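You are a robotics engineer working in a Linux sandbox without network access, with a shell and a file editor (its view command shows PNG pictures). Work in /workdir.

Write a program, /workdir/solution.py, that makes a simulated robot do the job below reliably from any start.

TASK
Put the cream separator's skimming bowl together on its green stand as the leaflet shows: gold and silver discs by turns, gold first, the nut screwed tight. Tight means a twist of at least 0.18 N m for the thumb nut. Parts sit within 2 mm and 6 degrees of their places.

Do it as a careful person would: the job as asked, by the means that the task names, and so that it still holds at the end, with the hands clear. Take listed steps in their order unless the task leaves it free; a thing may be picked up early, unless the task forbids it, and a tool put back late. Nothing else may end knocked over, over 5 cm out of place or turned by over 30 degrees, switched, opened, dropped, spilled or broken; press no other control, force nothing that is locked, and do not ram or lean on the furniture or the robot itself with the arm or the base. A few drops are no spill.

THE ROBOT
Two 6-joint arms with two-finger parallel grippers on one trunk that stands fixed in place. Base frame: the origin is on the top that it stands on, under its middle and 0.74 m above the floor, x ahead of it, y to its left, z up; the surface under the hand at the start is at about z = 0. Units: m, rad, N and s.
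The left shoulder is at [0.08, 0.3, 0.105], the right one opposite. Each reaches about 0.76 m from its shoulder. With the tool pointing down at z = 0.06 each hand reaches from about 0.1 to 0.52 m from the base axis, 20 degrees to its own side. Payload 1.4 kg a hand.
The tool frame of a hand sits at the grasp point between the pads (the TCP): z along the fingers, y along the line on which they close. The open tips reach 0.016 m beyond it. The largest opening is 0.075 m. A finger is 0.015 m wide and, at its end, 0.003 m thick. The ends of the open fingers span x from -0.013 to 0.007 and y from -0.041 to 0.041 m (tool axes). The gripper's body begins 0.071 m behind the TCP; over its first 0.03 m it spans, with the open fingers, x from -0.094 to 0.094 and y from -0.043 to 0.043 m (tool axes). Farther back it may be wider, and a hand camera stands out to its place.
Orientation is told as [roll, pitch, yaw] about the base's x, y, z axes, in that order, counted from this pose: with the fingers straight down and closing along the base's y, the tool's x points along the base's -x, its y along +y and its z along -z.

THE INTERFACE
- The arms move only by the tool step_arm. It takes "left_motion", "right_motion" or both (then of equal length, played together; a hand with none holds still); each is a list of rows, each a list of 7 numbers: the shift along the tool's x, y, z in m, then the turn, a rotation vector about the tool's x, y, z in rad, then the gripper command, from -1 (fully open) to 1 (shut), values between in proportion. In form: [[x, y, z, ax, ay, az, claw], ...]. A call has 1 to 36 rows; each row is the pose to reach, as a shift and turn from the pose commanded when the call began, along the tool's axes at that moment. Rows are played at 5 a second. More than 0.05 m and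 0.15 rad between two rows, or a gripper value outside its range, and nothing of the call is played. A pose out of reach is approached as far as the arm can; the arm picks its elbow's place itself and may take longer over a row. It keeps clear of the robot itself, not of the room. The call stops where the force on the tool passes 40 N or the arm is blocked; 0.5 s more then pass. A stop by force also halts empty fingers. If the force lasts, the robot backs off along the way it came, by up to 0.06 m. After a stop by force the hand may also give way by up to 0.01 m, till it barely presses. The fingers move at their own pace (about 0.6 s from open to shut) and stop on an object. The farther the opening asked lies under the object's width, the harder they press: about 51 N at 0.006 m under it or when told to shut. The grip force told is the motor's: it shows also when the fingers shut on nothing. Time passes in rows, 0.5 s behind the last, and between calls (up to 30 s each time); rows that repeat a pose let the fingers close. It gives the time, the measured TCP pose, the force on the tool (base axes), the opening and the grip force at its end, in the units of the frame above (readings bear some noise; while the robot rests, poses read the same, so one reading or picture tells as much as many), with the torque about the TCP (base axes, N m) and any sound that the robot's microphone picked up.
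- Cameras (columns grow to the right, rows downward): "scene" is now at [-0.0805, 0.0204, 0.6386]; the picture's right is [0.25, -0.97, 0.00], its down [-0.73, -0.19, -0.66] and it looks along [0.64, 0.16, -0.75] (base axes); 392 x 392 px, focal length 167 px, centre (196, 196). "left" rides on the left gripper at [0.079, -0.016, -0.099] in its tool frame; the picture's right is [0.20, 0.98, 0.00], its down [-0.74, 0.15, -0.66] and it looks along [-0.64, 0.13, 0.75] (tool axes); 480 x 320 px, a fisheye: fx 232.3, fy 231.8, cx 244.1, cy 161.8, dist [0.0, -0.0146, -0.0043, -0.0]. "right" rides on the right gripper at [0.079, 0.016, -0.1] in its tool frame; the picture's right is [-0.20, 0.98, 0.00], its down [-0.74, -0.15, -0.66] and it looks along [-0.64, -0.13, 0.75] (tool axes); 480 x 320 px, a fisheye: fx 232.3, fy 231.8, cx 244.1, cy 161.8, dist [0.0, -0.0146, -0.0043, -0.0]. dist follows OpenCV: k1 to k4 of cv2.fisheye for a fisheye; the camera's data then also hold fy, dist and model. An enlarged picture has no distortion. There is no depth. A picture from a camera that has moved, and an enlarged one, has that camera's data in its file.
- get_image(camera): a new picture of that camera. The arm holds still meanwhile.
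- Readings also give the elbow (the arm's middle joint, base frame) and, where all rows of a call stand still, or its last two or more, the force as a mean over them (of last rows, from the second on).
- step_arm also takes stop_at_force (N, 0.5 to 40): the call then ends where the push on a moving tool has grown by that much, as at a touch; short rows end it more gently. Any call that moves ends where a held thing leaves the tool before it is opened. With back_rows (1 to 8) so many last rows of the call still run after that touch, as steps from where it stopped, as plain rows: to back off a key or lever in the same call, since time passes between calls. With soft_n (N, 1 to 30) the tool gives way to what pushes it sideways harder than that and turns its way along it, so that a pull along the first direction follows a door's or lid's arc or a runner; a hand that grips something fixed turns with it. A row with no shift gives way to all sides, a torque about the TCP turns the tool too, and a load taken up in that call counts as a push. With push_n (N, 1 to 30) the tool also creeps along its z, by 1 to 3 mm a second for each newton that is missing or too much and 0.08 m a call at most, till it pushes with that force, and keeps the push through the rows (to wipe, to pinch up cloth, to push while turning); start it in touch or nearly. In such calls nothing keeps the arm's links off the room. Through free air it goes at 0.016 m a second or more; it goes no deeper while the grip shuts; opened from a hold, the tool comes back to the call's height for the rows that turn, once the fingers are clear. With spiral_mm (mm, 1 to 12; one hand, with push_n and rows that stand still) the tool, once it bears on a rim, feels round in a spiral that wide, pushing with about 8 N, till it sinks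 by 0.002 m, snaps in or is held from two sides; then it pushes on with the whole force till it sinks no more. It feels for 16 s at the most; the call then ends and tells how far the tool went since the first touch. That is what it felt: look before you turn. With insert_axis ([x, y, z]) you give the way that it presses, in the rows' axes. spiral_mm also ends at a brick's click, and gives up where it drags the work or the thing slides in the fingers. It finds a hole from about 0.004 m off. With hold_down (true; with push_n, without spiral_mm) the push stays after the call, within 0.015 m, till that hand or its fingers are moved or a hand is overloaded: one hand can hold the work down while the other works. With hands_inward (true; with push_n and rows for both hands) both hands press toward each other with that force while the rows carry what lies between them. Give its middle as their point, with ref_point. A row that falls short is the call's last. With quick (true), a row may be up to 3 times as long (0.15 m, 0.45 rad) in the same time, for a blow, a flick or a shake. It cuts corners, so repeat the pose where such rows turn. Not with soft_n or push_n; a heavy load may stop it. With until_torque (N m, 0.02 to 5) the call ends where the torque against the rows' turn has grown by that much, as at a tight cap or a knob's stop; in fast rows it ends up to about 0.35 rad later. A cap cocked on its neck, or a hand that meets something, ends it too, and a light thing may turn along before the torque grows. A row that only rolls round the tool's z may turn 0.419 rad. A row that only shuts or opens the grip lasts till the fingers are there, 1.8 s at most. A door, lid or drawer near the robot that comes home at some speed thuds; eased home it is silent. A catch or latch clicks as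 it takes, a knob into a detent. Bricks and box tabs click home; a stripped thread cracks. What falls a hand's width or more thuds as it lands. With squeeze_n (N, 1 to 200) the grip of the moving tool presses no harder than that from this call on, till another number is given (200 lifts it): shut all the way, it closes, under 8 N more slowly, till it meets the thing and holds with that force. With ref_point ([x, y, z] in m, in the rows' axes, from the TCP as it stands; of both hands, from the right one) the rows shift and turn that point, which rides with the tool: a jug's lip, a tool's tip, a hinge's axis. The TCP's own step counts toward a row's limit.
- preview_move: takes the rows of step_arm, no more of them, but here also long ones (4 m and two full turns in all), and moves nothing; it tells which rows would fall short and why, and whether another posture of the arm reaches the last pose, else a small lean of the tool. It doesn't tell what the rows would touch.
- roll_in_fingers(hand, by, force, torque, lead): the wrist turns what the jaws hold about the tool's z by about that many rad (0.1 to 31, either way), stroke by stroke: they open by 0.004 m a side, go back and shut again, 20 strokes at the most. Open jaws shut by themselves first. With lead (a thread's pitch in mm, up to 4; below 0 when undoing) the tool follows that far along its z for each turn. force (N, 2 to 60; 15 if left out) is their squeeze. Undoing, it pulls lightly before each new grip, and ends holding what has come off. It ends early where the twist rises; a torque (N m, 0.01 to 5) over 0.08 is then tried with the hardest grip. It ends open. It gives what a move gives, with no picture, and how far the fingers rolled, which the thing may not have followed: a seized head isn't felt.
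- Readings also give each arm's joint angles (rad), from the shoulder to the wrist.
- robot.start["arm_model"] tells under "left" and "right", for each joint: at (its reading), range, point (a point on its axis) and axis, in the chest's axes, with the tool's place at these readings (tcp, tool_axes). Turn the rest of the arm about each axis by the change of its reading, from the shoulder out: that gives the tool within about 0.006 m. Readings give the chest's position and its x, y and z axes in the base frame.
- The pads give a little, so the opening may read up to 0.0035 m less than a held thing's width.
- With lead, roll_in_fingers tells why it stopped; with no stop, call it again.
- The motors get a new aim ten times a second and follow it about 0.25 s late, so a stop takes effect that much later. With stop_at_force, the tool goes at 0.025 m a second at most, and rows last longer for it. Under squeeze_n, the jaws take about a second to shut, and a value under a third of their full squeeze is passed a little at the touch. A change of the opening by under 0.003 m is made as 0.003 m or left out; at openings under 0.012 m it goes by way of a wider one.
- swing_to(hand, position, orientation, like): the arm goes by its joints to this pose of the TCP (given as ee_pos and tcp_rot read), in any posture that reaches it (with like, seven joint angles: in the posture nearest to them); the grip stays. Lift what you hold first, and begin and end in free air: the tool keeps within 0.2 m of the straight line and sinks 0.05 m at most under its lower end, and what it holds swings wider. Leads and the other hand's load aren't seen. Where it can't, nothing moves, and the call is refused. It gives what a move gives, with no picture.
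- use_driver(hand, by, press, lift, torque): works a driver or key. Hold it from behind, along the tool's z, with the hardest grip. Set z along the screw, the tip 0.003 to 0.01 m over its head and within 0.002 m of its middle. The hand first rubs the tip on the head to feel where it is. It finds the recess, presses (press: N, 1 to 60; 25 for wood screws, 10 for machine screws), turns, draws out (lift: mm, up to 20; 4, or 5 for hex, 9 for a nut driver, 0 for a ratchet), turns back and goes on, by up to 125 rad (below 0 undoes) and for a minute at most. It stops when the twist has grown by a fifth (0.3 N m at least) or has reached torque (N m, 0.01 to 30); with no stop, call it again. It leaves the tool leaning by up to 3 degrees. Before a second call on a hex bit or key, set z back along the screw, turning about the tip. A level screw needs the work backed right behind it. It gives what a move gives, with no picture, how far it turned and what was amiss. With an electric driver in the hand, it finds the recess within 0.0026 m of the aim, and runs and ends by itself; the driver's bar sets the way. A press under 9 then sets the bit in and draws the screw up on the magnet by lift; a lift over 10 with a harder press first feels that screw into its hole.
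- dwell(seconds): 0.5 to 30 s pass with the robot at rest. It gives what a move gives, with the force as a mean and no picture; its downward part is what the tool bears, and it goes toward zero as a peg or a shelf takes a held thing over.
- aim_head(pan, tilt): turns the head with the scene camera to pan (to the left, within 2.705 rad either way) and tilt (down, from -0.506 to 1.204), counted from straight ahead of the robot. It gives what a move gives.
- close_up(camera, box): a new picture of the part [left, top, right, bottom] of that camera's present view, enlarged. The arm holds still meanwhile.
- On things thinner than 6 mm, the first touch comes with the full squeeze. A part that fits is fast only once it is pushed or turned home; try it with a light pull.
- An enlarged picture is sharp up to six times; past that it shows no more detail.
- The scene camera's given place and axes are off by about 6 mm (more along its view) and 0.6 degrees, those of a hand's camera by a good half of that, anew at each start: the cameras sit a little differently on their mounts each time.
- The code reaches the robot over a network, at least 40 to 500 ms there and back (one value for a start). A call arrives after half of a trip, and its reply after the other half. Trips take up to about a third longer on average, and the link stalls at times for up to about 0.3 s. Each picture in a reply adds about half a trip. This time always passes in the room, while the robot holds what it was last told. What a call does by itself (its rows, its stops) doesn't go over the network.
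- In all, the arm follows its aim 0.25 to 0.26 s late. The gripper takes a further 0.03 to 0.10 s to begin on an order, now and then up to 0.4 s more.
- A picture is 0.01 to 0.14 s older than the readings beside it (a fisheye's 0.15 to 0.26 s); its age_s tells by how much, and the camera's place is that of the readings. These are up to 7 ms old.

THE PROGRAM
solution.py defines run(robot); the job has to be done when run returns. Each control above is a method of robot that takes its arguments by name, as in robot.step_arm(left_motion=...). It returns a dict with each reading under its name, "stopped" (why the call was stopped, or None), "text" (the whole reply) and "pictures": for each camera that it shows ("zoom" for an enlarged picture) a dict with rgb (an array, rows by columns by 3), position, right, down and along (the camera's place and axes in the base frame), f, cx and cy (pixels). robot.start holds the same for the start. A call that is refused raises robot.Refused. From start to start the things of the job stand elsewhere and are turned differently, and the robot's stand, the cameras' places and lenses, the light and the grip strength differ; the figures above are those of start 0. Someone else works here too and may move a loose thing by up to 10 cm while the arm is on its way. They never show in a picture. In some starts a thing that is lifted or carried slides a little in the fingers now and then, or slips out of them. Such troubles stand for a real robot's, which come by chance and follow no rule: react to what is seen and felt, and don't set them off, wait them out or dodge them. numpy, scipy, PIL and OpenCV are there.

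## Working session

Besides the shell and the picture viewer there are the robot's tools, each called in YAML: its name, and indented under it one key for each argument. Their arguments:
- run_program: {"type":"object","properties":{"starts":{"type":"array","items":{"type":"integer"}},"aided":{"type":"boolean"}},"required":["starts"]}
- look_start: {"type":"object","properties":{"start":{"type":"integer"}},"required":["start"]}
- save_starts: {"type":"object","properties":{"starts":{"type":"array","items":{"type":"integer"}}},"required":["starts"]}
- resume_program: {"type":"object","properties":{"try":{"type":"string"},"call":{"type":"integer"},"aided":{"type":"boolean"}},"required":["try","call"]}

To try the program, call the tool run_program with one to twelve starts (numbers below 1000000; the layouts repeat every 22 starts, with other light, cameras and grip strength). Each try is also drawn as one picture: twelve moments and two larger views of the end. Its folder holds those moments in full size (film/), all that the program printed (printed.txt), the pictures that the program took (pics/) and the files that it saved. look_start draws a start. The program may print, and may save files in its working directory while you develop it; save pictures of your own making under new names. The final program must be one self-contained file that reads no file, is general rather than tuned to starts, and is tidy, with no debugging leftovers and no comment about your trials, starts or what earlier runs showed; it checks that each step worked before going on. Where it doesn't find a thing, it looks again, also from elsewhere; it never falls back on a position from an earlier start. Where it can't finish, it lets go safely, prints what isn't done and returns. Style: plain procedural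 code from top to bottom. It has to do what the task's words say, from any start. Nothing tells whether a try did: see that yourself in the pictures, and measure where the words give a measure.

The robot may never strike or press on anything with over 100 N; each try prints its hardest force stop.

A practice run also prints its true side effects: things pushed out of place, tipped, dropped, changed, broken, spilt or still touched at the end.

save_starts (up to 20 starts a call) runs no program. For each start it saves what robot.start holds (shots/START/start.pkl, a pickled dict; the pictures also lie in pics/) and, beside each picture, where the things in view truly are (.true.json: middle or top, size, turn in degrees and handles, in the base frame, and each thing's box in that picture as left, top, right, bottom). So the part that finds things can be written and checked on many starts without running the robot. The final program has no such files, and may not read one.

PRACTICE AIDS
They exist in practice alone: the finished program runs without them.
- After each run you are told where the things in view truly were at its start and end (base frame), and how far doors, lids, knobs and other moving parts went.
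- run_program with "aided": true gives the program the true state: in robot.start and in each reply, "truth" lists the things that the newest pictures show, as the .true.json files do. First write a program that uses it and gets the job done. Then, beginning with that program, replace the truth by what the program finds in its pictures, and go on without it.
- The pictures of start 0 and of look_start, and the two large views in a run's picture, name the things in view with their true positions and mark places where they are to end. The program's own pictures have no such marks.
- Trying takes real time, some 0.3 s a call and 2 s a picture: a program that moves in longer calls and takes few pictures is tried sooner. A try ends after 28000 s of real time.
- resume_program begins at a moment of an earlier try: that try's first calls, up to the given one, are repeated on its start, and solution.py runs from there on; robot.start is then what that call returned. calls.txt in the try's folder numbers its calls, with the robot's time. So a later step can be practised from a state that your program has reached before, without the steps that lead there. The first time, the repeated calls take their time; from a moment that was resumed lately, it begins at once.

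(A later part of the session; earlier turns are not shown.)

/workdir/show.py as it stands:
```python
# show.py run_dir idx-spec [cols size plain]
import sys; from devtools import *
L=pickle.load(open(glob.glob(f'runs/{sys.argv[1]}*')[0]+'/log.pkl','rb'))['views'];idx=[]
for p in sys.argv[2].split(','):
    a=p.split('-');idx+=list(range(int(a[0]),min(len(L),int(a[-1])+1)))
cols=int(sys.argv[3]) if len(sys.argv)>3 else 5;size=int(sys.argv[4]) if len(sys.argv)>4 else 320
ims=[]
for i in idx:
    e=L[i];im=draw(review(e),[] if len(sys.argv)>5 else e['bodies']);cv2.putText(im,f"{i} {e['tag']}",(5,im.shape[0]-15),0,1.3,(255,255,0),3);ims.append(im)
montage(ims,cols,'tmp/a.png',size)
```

run_program:
  starts: [2,7]
  aided: true

```text
start 2: the program ran to its end; ended at 98 s after 77 calls; force stops 0; side effects: skim nut is still touched; picture: runs/010_start2/film.png
truly, at the start (base frame, m): bowl stand middle [0.403, 0.051, 0.061], turned 101.0 degrees; rubber ring middle [0.287, -0.214, 0.02], turned -90.0 degrees; distributor middle [0.382, -0.214, 0.037], turned -90.0 degrees; studded disc middle [0.249, 0.324, 0.016], turned 110.0 degrees; plain disc middle [0.376, 0.217, 0.026], turned -50.0 degrees; studded disc middle [0.466, 0.217, 0.026], turned -10.0 degrees; plain disc middle [0.286, 0.216, 0.026], turned 30.0 degrees; studded disc middle [0.224, -0.17, 0.013], turned -117.0 degrees; plain disc middle [0.465, 0.307, 0.026], turned 110.0 degrees; studded disc middle [0.375, 0.307, 0.026], turned 150.0 degrees; plain disc middle [0.377, -0.124, 0.026], turned -170.0 degrees; dividing disc middle [0.474, -0.077, 0.022], turned -159.0 degrees; bowl hood middle [0.48, -0.293, 0.042], turned 33.0 degrees; thumb nut middle [0.312, -0.273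, 0.015], turned 91.0 degrees; disc board middle [0.375, 0.262, 0.019], turned -90.0 degrees; hood board middle [0.377, -0.21, 0.019], turned -90.0 degrees
truly, at the end (base frame, m): bowl stand middle [0.402, 0.051, 0.061], turned 101.0 degrees; rubber ring middle [0.291, -0.211, 0.02], turned -85.0 degrees; distributor middle [0.382, -0.214, 0.037], turned -90.0 degrees; studded disc middle [0.249, 0.324, 0.016], turned 110.0 degrees; plain disc middle [0.376, 0.217, 0.026], turned -50.0 degrees; studded disc middle [0.466, 0.217, 0.026], turned -10.0 degrees; plain disc middle [0.286, 0.216, 0.026], turned 30.0 degrees; studded disc middle [0.224, -0.17, 0.013], turned -117.0 degrees; plain disc middle [0.465, 0.307, 0.026], turned 110.0 degrees; studded disc middle [0.375, 0.307, 0.026], turned 150.0 degrees; plain disc middle [0.377, -0.124, 0.026], turned -170.0 degrees; dividing disc middle [0.474, -0.077, 0.022], turned -159.0 degrees; bowl hood middle [0.402, 0.05, 0.07], turned 74.0 degrees; thumb nut middle [0.399, 0.048, 0.132], turned 125.0 degrees; bowl leaflet middle [0.618, 0.04, 0.133], turned -90.0 degrees; green t-shirt middle [0.442, 0.518, 0.038], its own corners (two of the hem, then the upper outer ends) [[0.372, 0.519, 0.006], [0.429, 0.518, 0.005], [0.469, 0.424, 0.005], [0.382, 0.6, 0.009]], the middle of its top edge [0.534, 0.512, 0.006], 21% lying open

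start 7: the program ran to its end; ended at 194 s after 151 calls; force stops 0; side effects: none; picture: runs/010_start7/film.png
truly, at the start (base frame, m): bowl stand middle [0.422, 0.079, 0.061], turned -103.0 degrees; rubber ring middle [0.265, -0.175, 0.02], turned -89.0 degrees; distributor middle [0.462, -0.174, 0.037], turned -109.0 degrees; studded disc middle [0.225, 0.363, 0.014], turned -128.0 degrees; plain disc middle [0.368, 0.258, 0.026], turned -46.0 degrees; studded disc middle [0.458, 0.264, 0.026], turned -6.0 degrees; plain disc middle [0.284, 0.188, 0.012], turned 26.0 degrees; studded disc middle [0.22, -0.029, 0.012], turned -147.0 degrees; plain disc middle [0.452, 0.354, 0.026], turned 114.0 degrees; studded disc middle [0.362, 0.348, 0.026], turned 154.0 degrees; plain disc middle [0.319, -0.122, 0.016], turned -43.0 degrees; dividing disc middle [0.444, -0.083, 0.033], turned -89.0 degrees; bowl hood middle [0.241, -0.271, 0.042], turned 15.0 degrees; thumb nut middle [0.356, -0.243, 0.015], turned 132.0 degrees; disc board middle [0.365, 0.303, 0.019], turned -86.0 degrees; hood board middle [0.355, -0.17, 0.019], turned -89.0 degrees
truly, at the end (base frame, m): bowl stand middle [0.422, 0.079, 0.061], turned -103.0 degrees; rubber ring middle [0.268, -0.175, 0.02], turned -87.0 degrees; distributor middle [0.422, 0.08, 0.07], turned -80.0 degrees; studded disc middle [0.422, 0.08, 0.059], turned -141.0 degrees; plain disc middle [0.368, 0.257, 0.026], turned -46.0 degrees; studded disc middle [0.458, 0.263, 0.026], turned -6.0 degrees; plain disc middle [0.422, 0.08, 0.055], turned 83.0 degrees; studded disc middle [0.422, 0.08, 0.052], turned -93.0 degrees; plain disc middle [0.452, 0.353, 0.026], turned 114.0 degrees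; studded disc middle [0.362, 0.347, 0.026], turned 154.0 degrees; plain disc middle [0.422, 0.08, 0.062], turned 8.0 degrees; dividing disc middle [0.444, -0.083, 0.033], turned -89.0 degrees; bowl hood middle [0.241, -0.271, 0.042], turned 15.0 degrees; thumb nut middle [0.356, -0.243, 0.015], turned 132.0 degrees; bowl leaflet middle [0.626, 0.125, 0.133], turned -91.0 degrees; disc board middle [0.365, 0.302, 0.019], turned -86.0 degrees
```

```bash
cd /workdir; cat > lg.sh <<'E'
#!/bin/bash
# lg.sh run [grep pattern]
grep -v -E "STATE|TEXT stopped" runs/$1*/log.txt | grep -E "${2:-.}" | sed -E 's/ F \[[^]]*\]//; s/  +/ /g; s/\[ /[/g; s/ \]/]/g' | cut -c1-${3:-170}
E
chmod +x lg.sh; ./lg.sh 010_start2 | grep -v -E " (down|shut|lifted|lowered|after) R [a-z]+ [0-9]"; echo; ./lg.sh 010_start7 "PART|miss|shut . w|STOP|FAIL|truth|down . w|lowered . w"; python show.py 010_start2 0-6 7 280
```

```text
[2 2.0] left True [3.5 -1.2 -0.1]
[5 6.7] right True [-0.4 -0.8 -2.2]
[6 9.4] PART ring None [0.287 -0.214 0.017] 0 right [21. 20.] -0.002 1.65
[8 13.8] v0 sight R ring 0.81 d [1.4 4.6 -1.2] ax [0.2 -1.7]
[10 16.6] v1 sight R ring 0.79 d [-0.1 0.3 0.4] ax [0.1 -0.3]
[10 16.6] miss R w75.0 g0 lag [1.1 0.1 -0.4] miss [0.2 0.8]
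[11 18.3] down R w75.0 g0 lag [2. -0.1 -0.2] err [0.8 0.5 -0. -3. 3.6 -3.4]
[13 20.4] shut R w57.3 g2 lag [2. -0.1 -0.3]
[18 26.2] v5 both R ring 0.19 stand 0.84 d [-0.2 0.8 5.3] ax [0. -0.9]
[18 26.2] line up R w57.1 g0 lag [-1.5 -0.1 -2.8] miss [3. 1.6] z 125.9 tilt [-0.4 -0.1] foot [0.5 -0. 15.1]
[20 29.2] v6 both R ring 0.39 stand 0.79 d [0.1 1.4 1.3] ax [-0.1 -0.7]
[20 29.2] line up R w57.1 g0 lag [1. 1.6 2.6] miss [-3.9 -4.4] z 48.7 tilt [0.8 0.7] foot [0.5 -0. 15.1]
[22 31.1] v7 both R ring 0.26 stand 0.80 d [-0.1 -0.4 -0.8] ax [-0. -0.6]
[22 31.1] line up R w57.1 g0 lag [0.5 0.9 -0.9] miss [0.7 1.2] z 60.4 tilt [-0.4 -0.2] foot [0.5 -0. 15.1]
[24 33.0] v8 both R ring 0.33 stand 0.81 d [0.2 0.6 0.2] ax [-0.2 -0.6]
[24 33.0] line up R w57.1 g0 lag [0.6 1.3 0.6] miss [-0.2 -1.] z 54.2 tilt [0.2 0.] foot [0.5 -0. 15.1]
[26 35.0] v9 both R ring 0.30 stand 0.80 d [-0.2 -0.2 -0.3] ax [-0. -0.5]
[26 35.0] line up R w57.1 g0 lag [0.3 1.4 -1.2] miss [0.4 0.2] z 58.1 tilt [-0.1 0.] foot [0.5 -0. 15.1]
[27 36.9] lowered R w57.1 g0 lag [2.1 1.9 0.9] err [2.2 0.9 1.4 -1.3 5.8 -5.3]
[31 39.7] truth [] [0.3 1.1 -1.1 0.8 1.9 -0.2]
[31 39.7] PART hood None [0.48 -0.293 0.008] 0 right [1. 25.] 0.01 1.56
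[33 44.3] v12 sight R hood 0.78 d [3.2 -3.1 -2.7] ax [0.4 0.5]
[35 47.2] v13 sight R hood 0.84 d [0. 0. -1.1] ax [0.6 0.4]
[35 47.2] miss R w74.1 g0 lag [1.7 0. -0.6] miss [0.8 0.3]
[36 48.9] down R w74.1 g0 lag [0.6 -0.2 -1.2] err [-1.2 0.2 -0.1 1.2 -2.7 -0.4]
[38 51.0] shut R w62.1 g30 lag [0.5 -0. -1.3]
[43 57.0] v17 both R hood 0.83 stand 0.67 d [0.7 1.8 2.] ax [-0. -0.6]
[43 57.0] line up R w61.6 g28 lag [3.2 1.7 4.] miss [-3.6 -1.8] z 122.4 tilt [0.9 0.8] foot [8.6 -0.1 25.8]
[45 59.0] v18 both R hood 0.82 stand 0.67 d [3.2 4. 4.6] ax [-0.5 -1.2]
[45 59.0] line up R w61.6 g27 lag [1.1 0.8 1.3] miss [0.4 -1.5] z 127.2 tilt [-0.5 -0.2] foot [8.5 -0.1 25.8]
[47 61.5] v19 both R hood 0.81 stand 0.66 d [-3.3 -3.2 -4.3] ax [0.4 -0.4]
[47 61.5] line up R w61.6 g27 lag [4. 3.3 5.6] miss [-1.6 -1.1] z 81.9 tilt [0.8 0.8] foot [8.5 -0.2 25.8]
[49 63.5] v20 both R hood 0.82 stand 0.66 d [-0.4 0. -0.5] ax [0.5 -0.3]
[49 63.5] line up R w61.6 g28 lag [3. 3.6 3.] miss [1.4 -0.2] z 85.3 tilt [-0.4 -0.2] foot [8.6 -0.2 25.8]
[51 65.4] v21 both R hood 0.83 stand 0.66 d [0.4 0.2 -0.6] ax [0.3 -0.3]
[51 65.4] line up R w61.6 g28 lag [2.6 2.7 1.9] miss [0.3 0.8] z 83.7 tilt [-0.1 -0.2] foot [8.5 -0.2 25.8]
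[52 68.2] lowered R w61.6 g27 lag [4.4 4. 4.] err [2.7 0.3 1. 0.4 10. 0.4]
[56 71.0] truth [('bowl hood', [0.402, 0.05, 0.07], 0, [0.036, 0.103])] [0.5 1.4 -1.5 1.1 1.8 -0.7]
[56 71.0] PART nut None [0.312 -0.273 0.008] 0 right [6. 25.] 0.003 1.56
[58 75.6] v24 sight R nut 0.80 d [1.2 -2.4 3.] ax [0.8 0.5]
[60 78.0] v25 sight R nut 0.77 d [-0.3 0.4 -0.8] ax [0.9 0.6]
[60 78.0] miss R w44.7 g0 lag [1.2 -0.3 -0.4] miss [0.1 0.3]
[61 79.7] down R w44.7 g0 lag [1.5 -0. -1.] err [0.2 -0.2 -0.7 0.9 0.9 -1.5]
[63 81.9] shut R w29.4 g16 lag [1.5 0.2 0.5]
[68 88.0] v29 both R nut 0.80 stand 0.57 d [-1.5 -0.5 -4.8] ax [-0. -0.4]
[68 88.0] line up R w28.9 g16 lag [1.9 1.8 3.9] miss [2.1 1.6] z 128.3 tilt [0.4 -0.] foot [1.3 0.1 21.2]
[70 90.0] v30 both R nut 0.85 stand 0.49 d [3. 2. 5.1] ax [-3.1 -2.9]
[70 90.0] line up R w28.9 g17 lag [2.1 2.7 3.1] miss [3.3 2.2] z 122.2 tilt [0. 0.3] foot [1.4 0.1 21.]
[72 91.9] v31 both R nut 0.86 stand 0.50 d [0. 0.5 -0.] ax [-3. -2.9]
[72 91.9] line up R w28.9 g16 lag [1. 2.1 2.6] miss [1.2 0.5] z 126.5 tilt [-0.1 -0.2] foot [1.3 0.1 21.1]
[74 93.8] v32 both R nut 0.85 stand 0.50 d [0.3 -0.6 -0.4] ax [-2.9 -2.7]
[74 93.8] line up R w28.9 g17 lag [1.1 1.7 2.] miss [-0.4 0.8] z 127.1 tilt [-0. -0.] foot [1.4 0.1 21.]
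[76 95.7] v33 both R nut 0.87 stand 0.50 d [-0.2 0.8 0.6] ax [-2.9 -2.7]
[76 95.7] line up R w28.9 g16 lag [1.9 1.6 3.7] miss [-0.6 -0.8] z 123.7 tilt [0.4 0.4] foot [1.5 0.1 21.]
[77 97.7] cpu 4.2

[6 9.0] PART ring None [0.265 -0.175 0.017] 0 left [-37. 20.] -0.002 1.57
[10 19.0] miss L w74.9 g0 lag [1.9 -3.9 2.5] miss [1.5 -0.8]
[12 20.7] miss L w74.9 g0 lag [1. -0.9 -1.9] miss [0.2 1.2]
[13 22.3] down L w74.9 g0 lag [-0.6 -0.9 0.3] err [-0.4 1. 2.4 0.9 0.8 -0.5]
[15 23.9] shut L w57.6 g0 lag [-1.2 -0.5 0.6]
[20 29.3] line up L w57.6 g0 lag [1.7 -2.2 3.] miss [-3.2 0.9] z 129.2 tilt [0.2 -0.2] foot [2.2 -0. 12.6]
[22 32.4] line up L w57.6 g0 lag [1.7 -0.8 -1.5] miss [0.8 -0.] z 61.5 tilt [-0.5 0.6] foot [2.2 -0. 12.6]
[23 34.5] lowered L w57.6 g0 lag [0.8 -0.7 -1.2] err [-0.5 0.4 0.7 6.3 0.9 6.1]
[27 37.0] truth [] [-0.2 2.2 -2.9 0.6 0.2 1.2]
[28 42.3] PART distributor None [0.462 -0.174 0.008] 0 right [17. 30.] 0.018 1.48
[32 49.3] miss R w42.1 g0 lag [0.5 0.8 -1.] miss [0.1 1.4]
[33 50.9] down R w42.1 g0 lag [-0.3 -1. -0.7] err [-1. 1.5 0.9 1.6 -0.9 0.1]
[35 53.0] shut R w20.5 g23 lag [-0.7 -1.3 -0.2]
[40 58.4] line up R w20.5 g22 lag [-1.3 0.5 -0.8] miss [6.7 -1.1] z 127.7 tilt [-0.2 0.6] foot [11.5 -0.4 31.4]
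[42 60.3] line up R w20.5 g22 lag [-0.2 0.4 -0.6] miss [-2.9 -2.2] z 121.8 tilt [0.2 0.1] foot [11.5 -0.4 31.3]
[44 62.1] line up R w20.5 g22 lag [0.9 1.8 5.2] miss [-0.8 -0.5] z 123.6 tilt [0.8 1.] foot [11.5 -0.4 31.3]
[45 65.3] lowered R w20.5 g22 lag [1.1 1. 1.5] err [-2.9 0.7 -2.5 7.9 -9. 0.6]
[49 67.7] truth [('distributor', [0.423, 0.08, 0.07], 0, [0.041, 0.099])] [-0.8 1.5 -1.7 3. -0.3 0.8]
[50 74.5] PART disc gold [0.22 -0.03 0.004] 9 left [-84. 15.] -0.003 1.43
[54 82.8] miss L w65.5 g0 lag [0.2 -2.6 -0.9] miss [-0.5 -1.9]
[56 84.5] miss L w65.5 g0 lag [-0.4 -1.3 -0.6] miss [-0.3 1.3]
[57 86.0] down L w65.5 g0 lag [1. 0.3 -4.4] err [-2.9 -1.5 -3.1 3.5 -3.5 -0.4]
[59 87.7] shut L w52.9 g17 lag [4.8 0.8 -3.9]
[64 93.3] line up L w52.9 g17 lag [0.8 -0.7 1.2] miss [1. -2.3] z 125.7 tilt [0.1 -0.] foot [2.5 0. 14.5]
[66 95.5] line up L w52.9 g17 lag [0.3 -1.9 0.8] miss [1.3 1.8] z 95.6 tilt [0.1 0.] foot [2.5 -0. 14.5]
[68 97.3] line up L w52.9 g16 lag [2.4 -1.1 1.9] miss [-2.2 -0.5] z 92.3 tilt [-0. -0.2] foot [2.5 0. 14.5]
[70 99.1] line up L w52.9 g17 lag [-0.1 -1.5 -2.4] miss [2.6 -0.4] z 99.2 tilt [-0.2 0.4] foot [2.4 0.1 14.7]
[72 100.8] line up L w52.9 g16 lag [-0.9 -0.6 -1.7] miss [0.3 -0.3] z 93.2 tilt [-0.1 -0.] foot [2.6 -0. 14.5]
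[73 103.2] lowered L w52.9 g16 lag [-0.7 -0.5 -0.9] err [0.8 -0.1 0.7 0.8 0.9 0.9]
[77 105.9] truth [('studded disc', [0.422, 0.08, 0.052], 0, [0.044, 0.06])] [-0.2 2.3 -3.2 0.8 0.3 1.4]
[77 105.9] PART disc silver [0.284 0.189 0.005] 10 left [-86. 15.] -0.005 1.58
[81 113.1] miss L w64.1 g0 lag [0.5 -0.6 -1.4] miss [0.4 -1.2]
[82 114.8] down L w64.1 g0 lag [0.1 -0.2 -2.3] err [-0.5 0.3 -0.9 0.4 1.2 4.4]
[84 116.5] shut L w52.6 g16 lag [0.4 -0.4 -1.3]
[89 122.1] line up L w52.6 g17 lag [0.6 -1.4 -1.] miss [3.1 -1.8] z 128.6 tilt [0.7 0.3] foot [0.1 -0.1 12.6]
[91 124.0] line up L w52.6 g16 lag [0.4 -0.8 1.9] miss [-0.3 0.1] z 125.1 tilt [-0. -0.2] foot [0.1 -0.1 12.6]
[93 126.2] line up L w52.6 g16 lag [0.3 -1.9 1.8] miss [-0.3 1.7] z 93.8 tilt [0.2 -0.1] foot [0.1 -0.1 12.7]
[95 128.1] line up L w52.6 g16 lag [0.8 -0.4 0.8] miss [-0.6 -0.9] z 95.7 tilt [-0.1 -0.1] foot [0.2 -0. 12.7]
[96 130.8] lowered L w52.6 g16 lag [0.6 0.1 -0.6] err [-0.7 -0.3 -1.2 3.6 -1.2 2.]
[100 133.4] truth [('plain disc', [0.422, 0.08, 0.055], 0, [0.048, 0.063])] [-0.2 2. -2.8 0.7 0.4 1.4]
[100 133.4] PART disc gold [0.227 0.363 0.007] 14 left [-19. 15.] -0.0015 1.23
[104 141.2] miss L w63.4 g0 lag [1.9 -0. 0.9] miss [-0.2 1.]
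[105 142.8] down L w63.4 g0 lag [2.8 0.6 0.7] err [0.5 -0.8 -0.4 4.7 0.8 -0.8]
[107 144.7] shut L w52.6 g17 lag [2.2 1.3 0.7]
[112 150.9] line up L w52.6 g17 lag [-0.1 -2. 0.9] miss [3.6 -1.4] z 126.3 tilt [0.1 -0.1] foot [-1.3 -0. 14.]
[114 152.7] line up L w52.6 g17 lag [-0.2 -1.3 1.3] miss [0.9 -1.4] z 129.1 tilt [0.1 -0.] foot [-1.4 0. 14.1]
[116 155.1] line up L w52.2 g17 lag [1.6 -1.1 1.2] miss [-2.6 1.9] z 93.3 tilt [0.5 -0.3] foot [-1.4 -0. 14.2]
[118 157.0] line up L w52.2 g17 lag [0.6 -0.8 1.1] miss [1.1 -0.7] z 94.9 tilt [-0.5 0.4] foot [-1.4 0. 14.3]
[120 158.9] line up L w52.2 g17 lag [0.1 -1.9 -1.7] miss [0.8 0.9] z 96.8 tilt [-0. 0.2] foot [-1.4 0. 14.2]
[122 160.7] line up L w52.2 g17 lag [0.8 -0.6 -0.4] miss [-1. -1.] z 92.2 tilt [0.1 -0.2] foot [-1.4 -0. 14.2]
[124 162.6] line up L w52.2 g17 lag [-0.3 -1.8 -0.] miss [1. 1.2] z 93.6 tilt [-0.1 -0.2] foot [-1.4 0. 14.2]
[126 166.5] lowered L w52.2 g17 lag [-1.1 -1.6 -0.2] err [-0.7 0.3 -0. 4.4 -8.4 1.6]
[130 169.0] truth [('studded disc', [0.422, 0.08, 0.059], 0, [0.051, 0.067]), ('studded disc', [0.422, 0.08, 0.052], 0, [0.044, 0.06])] [-0.2 1.8 -2.6 0.6 0.4 1.4]
[130 169.0] PART disc silver [0.319 -0.122 0.008] 0 left [-78. 15.] 0.0 0.89
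[134 175.7] miss L w64.4 g0 lag [0.3 -2.4 2.4] miss [-0.2 0.2]
[135 177.3] down L w64.4 g0 lag [0.7 -2.3 -1.9] err [-1.2 -0.4 -4.1 -1.1 -0.7 -1.4]
[137 179.0] shut L w52.9 g17 lag [0.9 -0.7 -2.]
[142 184.5] line up L w52.9 g16 lag [1.3 -1.2 1.8] miss [1.1 -3.] z 130.2 tilt [0.3 0.2] foot [3.4 -0.1 17.6]
[144 186.4] line up L w52.9 g16 lag [-0. -2. 2.7] miss [1.5 0.7] z 127.8 tilt [-0.2 0.1] foot [3.4 -0.1 17.6]
[146 188.7] line up L w52.9 g16 lag [0.2 -1.7 1.2] miss [-0.3 0.6] z 95.3 tilt [-0.1 -0.] foot [3.5 -0.1 17.6]
[147 191.2] lowered L w52.9 g16 lag [0.4 -1.6 0.2] err [-0.3 -0.2 -1. 0.5 -2.3 -0.2]
[151 194.1] truth [('plain disc', [0.422, 0.08, 0.055], 0, [0.048, 0.063]), ('plain disc', [0.422, 0.08, 0.062], 0, [0.055, 0.07])] [-0.1 1. -1.4 0.2 0. 0.]
```

View /workdir/tmp/a.png

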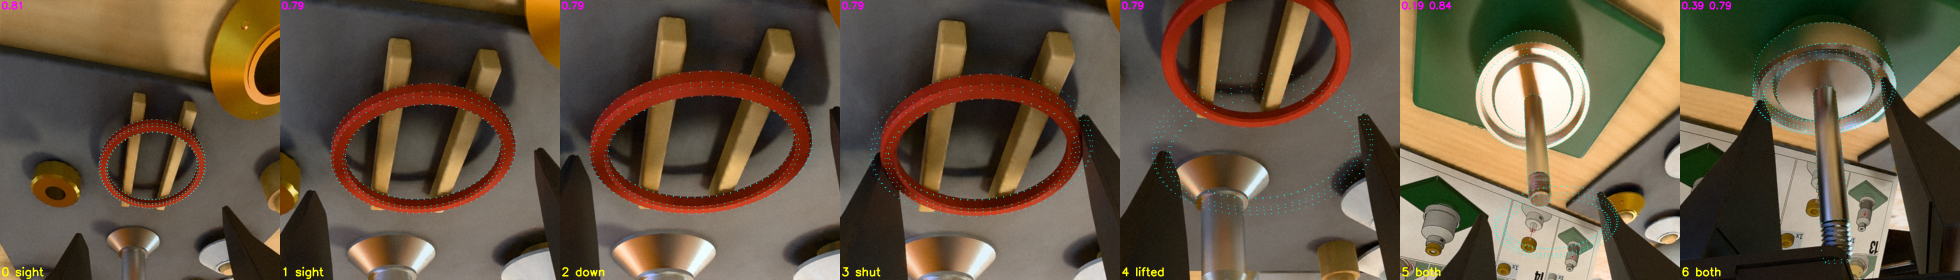

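```bash
cd /workdir && ls -la . src runs && wc -l src/*.py devtools.py solution.py
```

```text
.:
total 196
drwxr-xr-x  9 agent agent  4096 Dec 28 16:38 .
drwxr-xr-x 22 root  root   4096 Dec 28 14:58 ..
drwxr-xr-x  2 agent agent  4096 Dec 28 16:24 __pycache__
-rw-r--r--  1 agent agent   251 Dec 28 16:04 build.py
-rw-r--r--  1 agent agent  2116 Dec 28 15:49 cal1.py
-rw-r--r--  1 agent agent  2563 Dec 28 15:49 cal2.py
-rw-r--r--  1 agent agent  3375 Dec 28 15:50 cal3.py
-rw-r--r--  1 agent agent  1245 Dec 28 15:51 cal4.py
-rw-r--r--  1 agent agent  1586 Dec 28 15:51 cal5.py
-rw-r--r--  1 agent agent  1291 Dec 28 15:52 cal6.py
-rw-r--r--  1 agent agent  2344 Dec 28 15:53 cal7.py
-rw-r--r--  1 agent agent 39464 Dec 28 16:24 core.py
-rw-r--r--  1 agent agent  2752 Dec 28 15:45 dev.py
-rw-r--r--  1 agent agent  5970 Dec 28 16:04 devtools.py
-rw-r--r--  1 agent agent 38587 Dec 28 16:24 final.py
-rw-r--r--  1 agent agent  2083 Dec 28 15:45 kin.py
-rwxr-xr-x  1 agent agent   189 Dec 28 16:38 lg.sh
drwxr-xr-x  2 agent agent  4096 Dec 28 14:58 pics
drwxr-xr-x 17 agent agent  4096 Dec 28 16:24 runs
drwxr-xr-x 22 agent agent  4096 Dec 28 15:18 shots
-rw-r--r--  1 agent agent   586 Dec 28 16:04 show.py
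-rw-r--r--  1 agent agent  2089 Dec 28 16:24 solution.py
drwxr-xr-x  2 agent agent  4096 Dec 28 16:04 src
drwxr-xr-x  3 agent agent  4096 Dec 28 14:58 start0
drwxr-xr-x  2 agent agent  4096 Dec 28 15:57 tmp
-rw-r--r--  1 agent agent   488 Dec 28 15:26 tools_m.py
-rw-r--r--  1 agent agent 10963 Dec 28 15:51 vis.py

runs:
total 68
drwxr-xr-x 17 agent agent 4096 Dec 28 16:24 .
drwxr-xr-x  9 agent agent 4096 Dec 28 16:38 ..
drwxr-xr-x  3 agent agent 4096 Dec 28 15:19 002_start1
drwxr-xr-x  4 agent agent 4096 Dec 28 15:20 003_start1
drwxr-xr-x  4 agent agent 4096 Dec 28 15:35 004_start1
drwxr-xr-x  4 agent agent 4096 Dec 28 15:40 005_start0
drwxr-xr-x  4 agent agent 4096 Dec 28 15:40 005_start2
drwxr-xr-x  4 agent agent 4096 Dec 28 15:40 005_start3
drwxr-xr-x  4 agent agent 4096 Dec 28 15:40 005_start7
drwxr-xr-x  4 agent agent 4096 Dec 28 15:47 006_start2
drwxr-xr-x  3 agent agent 4096 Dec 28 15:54 007_start2
drwxr-xr-x  4 agent agent 4096 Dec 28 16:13 008_start0
drwxr-xr-x  4 agent agent 4096 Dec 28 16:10 008_start2
drwxr-xr-x  4 agent agent 4096 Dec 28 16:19 009_start2
drwxr-xr-x  4 agent agent 4096 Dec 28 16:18 009_start4
drwxr-xr-x  4 agent agent 4096 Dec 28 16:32 010_start2
drwxr-xr-x  4 agent agent 4096 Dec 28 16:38 010_start7

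src:
total 56
drwxr-xr-x 2 agent agent 4096 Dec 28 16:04 .
drwxr-xr-x 9 agent agent 4096 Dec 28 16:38 ..
-rw-r--r-- 1 agent agent 3173 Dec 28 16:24 a_head.py
-rw-r--r-- 1 agent agent 7866 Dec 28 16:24 b_geom.py
-rw-r--r-- 1 agent agent 8493 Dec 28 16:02 c_vis.py
-rw-r--r-- 1 agent agent 5853 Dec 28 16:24 d_look.py
-rw-r--r-- 1 agent agent 6371 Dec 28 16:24 f_plan.py
-rw-r--r-- 1 agent agent 7708 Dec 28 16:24 g_steps.py
   54 src/a_head.py
  190 src/b_geom.py
  159 src/c_vis.py
  104 src/d_look.py
  115 src/f_plan.py
  155 src/g_steps.py
   94 devtools.py
   34 solution.py
  905 total
```

```bash
cd /workdir && cat src/a_head.py src/b_geom.py
```

```text
"""Puts the cream separator's skimming bowl together on its stand.

Every part is a body of revolution. Its profile is laid on the edges in the pictures: in the head's to learn what
lies where, in a hand's to bring the fingers to a part and the part onto the spindle.
"""
import cv2
import numpy as np
from scipy.optimize import least_squares
from scipy.spatial import ConvexHull
from scipy.spatial.transform import Rotation

UP = np.array([0.0, 0.0, 1.0])

# Profiles from the foot upward: radius and height in mm, and how clearly that circle shows as an edge.
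PROFILES = {
    "disc": [(0, 0, 0), (27, 0, 1), (27, 2, 1), (15, 14, .5), (13.5, 14, .5), (13.5, 15.6, .7), (11, 15.6, 1),
             (11, 5, 0), (0, 5, 0)],
    "divider": [(0, 0, 0), (27, 0, 1), (27, 2, 1), (15, 14, .5), (13.5, 14, .5), (13.5, 30, 1), (11, 30, 1),
                (11, 5, 0), (0, 5, 0)],
    "distributor": [(0, 0, 0), (24.5, 0, .5), (24.5, 1.5, 1), (13.2, 13.2, .7), (13.2, 14.8, .7), (10.5, 14.8, .7),
                    (10.5, 53.9, 1), (8.4, 57.9, 1), (6.4, 57.9, 1), (6.4, 5, 0), (0, 5, 0)],
    "hood": [(0, 0, 0), (31.5, 0, 1), (31.5, 38, 1), (17.5, 52, 1), (17.5, 66, 1), (16.5, 67, 1), (6.5, 67, 1),
             (6.5, 40, 0), (0, 40, 0)],
    "nut": [(0, 0, 0), (13.2, 0, .3), (14.7, 1.5, .5), (14.7, 12.4, .5), (13.2, 14, 1), (6.15, 14, 1), (6.15, 1, 0),
            (0, 1, 0)],
    "ring": [(28.1, 0, 1), (31.2, 0, 1), (32, .8, 1), (32, 4.2, 1), (31.2, 5, .5), (28.1, 5, .5), (27.3, 4.2, 1),
             (27.3, .8, 1), (28.1, 0, 0)],
    "peg": [(0, 0, 0), (13, 0, 1), (13, 22, 1), (9.8, 22, .5), (9.8, 26, .3), (6.5, 30, 1), (0, 30, 0)],
    "stand": [(0, 31, 0), (36, 31, 1), (36, 44, 1), (33.2, 44, 1), (32.4, 36, .5), (26.4, 36, .5), (24.5, 41, 1),
              (5.95, 41, 1), (5.95, 107, .3), (5.95, 118.2, 0), (4.9, 121, 1), (0, 121, 0)],
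}
SPINDLE_TOP = 0.121
BOARD_TOP = 0.008

# The arms: which side each stands on, the wrist in the tool's frame, and the joints' ranges.
SIDE = {"left": 1, "right": -1}
WRIST = np.array([-0.044, 0, -0.1663])
LOWEST = np.array([-2.5, -1.536, 0.4, -1.536, -1.536, -2.059])
HIGHEST = np.array([2.5, 2.059, 3.054, 1.536, 1.536, 2.059])
FINGERS_DOWN = np.diag([-1.0, 1.0, -1.0])
WIDEST = 0.075

# The wrist's joints follow later than the others and are led by this part of a row. A fine move ends by turning the
# joints through their play, always the same way: by a short drop, and by these angles, which leave the tips in place.
WRIST_LEAD = np.array([0, 0, 0, 0.45, 0.45, 0.45])
PLAY = np.array([0.012, 0, 0, 0, 0.035, 0.035])

# A finger in the tool's frame (mm): the outline of its tip as x, thickness, z, and its sections as z, x from, x to,
# thickness. The corner is the point of the tip that is lowest when the tool leans outward.
FINGERTIP = np.array([(-19.46, 0, 0), (-5.95, 0, 15.28), (-4.79, 0, 16), (5, 0, 16), (6.07, 1.87, 15.67),
                      (5.9, 2.82, 14.99), (5.7, 7.37, -10)])
FINGER = np.array([(16, -5, 6, 2.8), (8, -13, 6, 4.2), (0, -19.5, 6, 5.6), (-10, -28, 6, 8), (-20, -37, 6, 12),
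                   (-30, -46, 6, 16), (-44, -58, 6, 22), (-58, -70, 6, 27)])
CORNER = np.array([0.0055, 0.0, 0.016])


# ---------------------------------------------------------------- geometry

def unit(v):
    return v / np.linalg.norm(v, axis=-1, keepdims=True)


def turn(rotvec):
    return Rotation.from_rotvec(rotvec).as_matrix()


def turn_about(index, angle):
    """A turn about the x, y or z axis."""
    axes = np.eye(3)
    i, j = (index + 1) % 3, (index + 2) % 3
    axes[i, i] = axes[j, j] = np.cos(angle)
    axes[j, i], axes[i, j] = np.sin(angle), -np.sin(angle)
    return axes


def frame_about(axis, toward):
    """Axes whose z is axis and whose x points as nearly as possible along toward."""
    y = unit(np.cross(axis, toward))
    return np.column_stack([np.cross(y, axis), y, axis])


def make_pose(place, axes):
    pose = np.eye(4)
    pose[:3, :3], pose[:3, 3] = axes, place
    return pose


def shifted(pose, shift):
    return make_pose(pose[:3, 3] + shift, pose[:3, :3])


def step_between(start, end):
    """The shift and the turn from one pose to another, along the first one's axes."""
    step = np.linalg.inv(start) @ end
    return np.r_[step[:3, 3], Rotation.from_matrix(step[:3, :3]).as_rotvec()]


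def carried(pose, points):
    return points @ pose[:3, :3].T + pose[:3, 3]


def make_body(kind, foot, axis=UP):
    return {"kind": kind, "shape": PROFILES[kind], "foot": np.array(foot, float), "axis": axis}


def moved(pose, body):
    return dict(body, foot=carried(pose, body["foot"]), axis=pose[:3, :3] @ body["axis"])


def tilt_of(body):
    return np.arccos(min(1.0, body["axis"][2]))


def surface_points(body, count=12):
    """Points on the circles of the body's profile."""
    angles = np.arange(count) * 2 * np.pi / count
    points = [(r * np.cos(a), r * np.sin(a), z) for r, z, weight in body["shape"] if weight > 0 for a in angles]
    return np.array(points) * 1e-3 @ frame_about(body["axis"], [1, 0.01, 0]).T + body["foot"]


# ---------------------------------------------------------------- the arms

def joints_for(hand, pose):
    """The six joint angles that put the tool at this pose; not numbers where it is too far away."""
    wrist = carried(pose, WRIST) - [0.06, 0.3 * SIDE[hand], 0.105]
    base = np.arctan2(wrist[1], wrist[0])
    axes = turn_about(2, -base) @ pose[:3, :3]
    pitch = np.arctan2(axes[0, 2], axes[2, 2]) % (2 * np.pi)
    far, high = np.hypot(wrist[0], wrist[1]) - 0.074 * np.sin(pitch) - 0.02, wrist[2] - 0.074 * np.cos(pitch)
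    cos = (far ** 2 + high ** 2 - 0.264 ** 2 - 0.2522 ** 2) / (2 * 0.264 * 0.2522)
    bend = np.arccos(cos) if abs(cos) <= 1 else np.nan
    shoulder = np.arctan2(far, high) - np.arctan2(0.2522 * np.sin(bend), 0.264 + 0.2522 * cos)
    return np.array([base, shoulder, bend + 0.24, pitch - shoulder - bend - 0.24, -np.arcsin(axes[1, 2]),
                     np.arctan2(axes[1, 0], axes[1, 1])])


def pose_at(hand, joints):
    base, shoulder, elbow, wrist, side, roll = joints
    angles = np.array([shoulder, shoulder + elbow - 0.24, shoulder + elbow + wrist])
    far, high = 0.02 + np.sin(angles) @ [0.264, 0.2522, 0.074], np.cos(angles) @ [0.264, 0.2522, 0.074]
    axes = turn_about(2, base) @ turn_about(1, angles[2]) @ turn_about(0, side) @ turn_about(2, roll)
    return make_pose([0.06 + far * np.cos(base), 0.3 * SIDE[hand] + far * np.sin(base), 0.105 + high] - axes @ WRIST, axes)


def tool_axes(yaw, lean):
    """The fingers leaning away from the camera's side, and closing along a level line."""
    return turn_about(2, yaw) @ turn_about(1, -lean) @ FINGERS_DOWN


def motor_joints(arm, pose):
    return joints_for(arm["hand"], pose) - arm["offsets"]


def tool_pose(arm):
    """Where the tool is: the motors' reading, corrected by what the hand's camera has shown of their error."""
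    return pose_at(arm["hand"], arm["joints"] + arm["offsets"])


def joint_room(arm, pose):
    """How far the joints stay from their ends at this pose; below zero where it is out of reach."""
    joints = motor_joints(arm, pose)
    return np.nan_to_num(np.minimum(joints - LOWEST, HIGHEST - joints), nan=-1.0).min()


def read_pose(reply, hand):
    return make_pose(reply[hand + "_ee_pos"], Rotation.from_euler("xyz", reply[hand + "_tcp_rot"]).as_matrix() @ FINGERS_DOWN)


def camera_pose(picture):
    return make_pose(picture["position"], np.column_stack([picture["right"], picture["down"], picture["along"]]))


def make_arm(robot, hand):
    pose, picture = read_pose(robot.start, hand), robot.start["pictures"][hand]
    mount = np.linalg.inv(pose) @ camera_pose(picture)
    return {"hand": hand, "joints": joints_for(hand, pose), "aim": pose, "offsets": np.zeros(6), "sightings": [],
            "given_mount": mount, "mount": mount, "lens": (picture["f"], np.array([picture["cx"], picture["cy"]])),
            "lag": np.array([0.002, -0.002, 0.002, -0.01, 0.008, 0.01]), "settled": False,
            "opening": WIDEST, "width": robot.start[hand + "_gripper_width"], "force": 0.0}


def take_readings(arm, reply):
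    hand = arm["hand"]
    arm["joints"] = joints_for(hand, read_pose(reply, hand))
    arm["width"], arm["force"] = reply[hand + "_gripper_width"], reply[hand + "_gripper_force"]
    if reply["stopped"] or np.linalg.norm(step_between(arm["aim"], read_pose(reply, hand))[:3]) > 0.02:
        arm["aim"] = read_pose(reply, hand)


def small_steps(hand, path, stride):
    """The path through these joint angles, cut into steps that the tool can take in one row."""
    steps = [path[0]]
    for start, end in zip(path, path[1:]):
        for count in range(1, 100):
            leg = np.linspace(start, end, count + 1)
            sizes = np.array([step_between(pose_at(hand, a), pose_at(hand, b)) for a, b in zip(leg, leg[1:])])
            if np.linalg.norm(sizes[:, :3], axis=1).max() < stride and np.linalg.norm(sizes[:, 3:], axis=1).max() < 3 * stride:
                break
        steps += list(leg[1:])
    return np.array(steps)


def play_rows(robot, arm, path, **options):
    """Aims the motors at these joint angles, one after the other; tells whether that ran to its end."""
    hand, arm["settled"] = arm["hand"], False
    for first in range(0, len(path), 36):
        poses = [pose_at(hand, joints) for joints in path[first:first + 36]]
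        rows = [[*step_between(arm["aim"], pose), 1 - 2 * arm["opening"] / WIDEST] for pose in poses]
        reply = robot.step_arm(**{hand + "_motion": rows}, **options)
        arm["aim"] = poses[-1]
        take_readings(arm, reply)
        if reply["stopped"]:
            return False
    return True


def move_joints(robot, arm, goals, stride=0.04, **options):
    path = small_steps(arm["hand"], [joints_for(arm["hand"], arm["aim"])] + [goal + arm["lag"] for goal in goals], stride)
    path = np.vstack([path, path[-1], path[-1]])
    path[1:-1] += WRIST_LEAD * (path[2:] - path[:-2]) / 2
    return play_rows(robot, arm, small_steps(arm["hand"], path[:-1], 0.049)[1:], **options)


def move(robot, arm, poses, stride=0.04, **options):
    return move_joints(robot, arm, [motor_joints(arm, pose) for pose in poses], stride, **options)


def settle_at(robot, arm, goal, through=()):
    """Comes to rest at the goal, with every joint at the same end of its play as always."""
    above = motor_joints(arm, shifted(goal, 0.007 * UP)) - PLAY
    goals = [motor_joints(arm, pose) for pose in through] + [above, above] + [motor_joints(arm, goal)] * 2
    arm["settled"] = move_joints(robot, arm, goals)
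    return arm["settled"]


def set_fingers(robot, arm, opening, **options):
    arm["opening"] = opening
    return play_rows(robot, arm, [joints_for(arm["hand"], arm["aim"])], **options)


def upright_line(start, end, step):
    """Poses that go straight up or down to the end from the start's height."""
    count = int(abs(end[2, 3] - start[2, 3]) / step) + 1
    return [shifted(end, UP * (start[2, 3] - end[2, 3]) * (1 - (k + 1) / count)) for k in range(count)]
```

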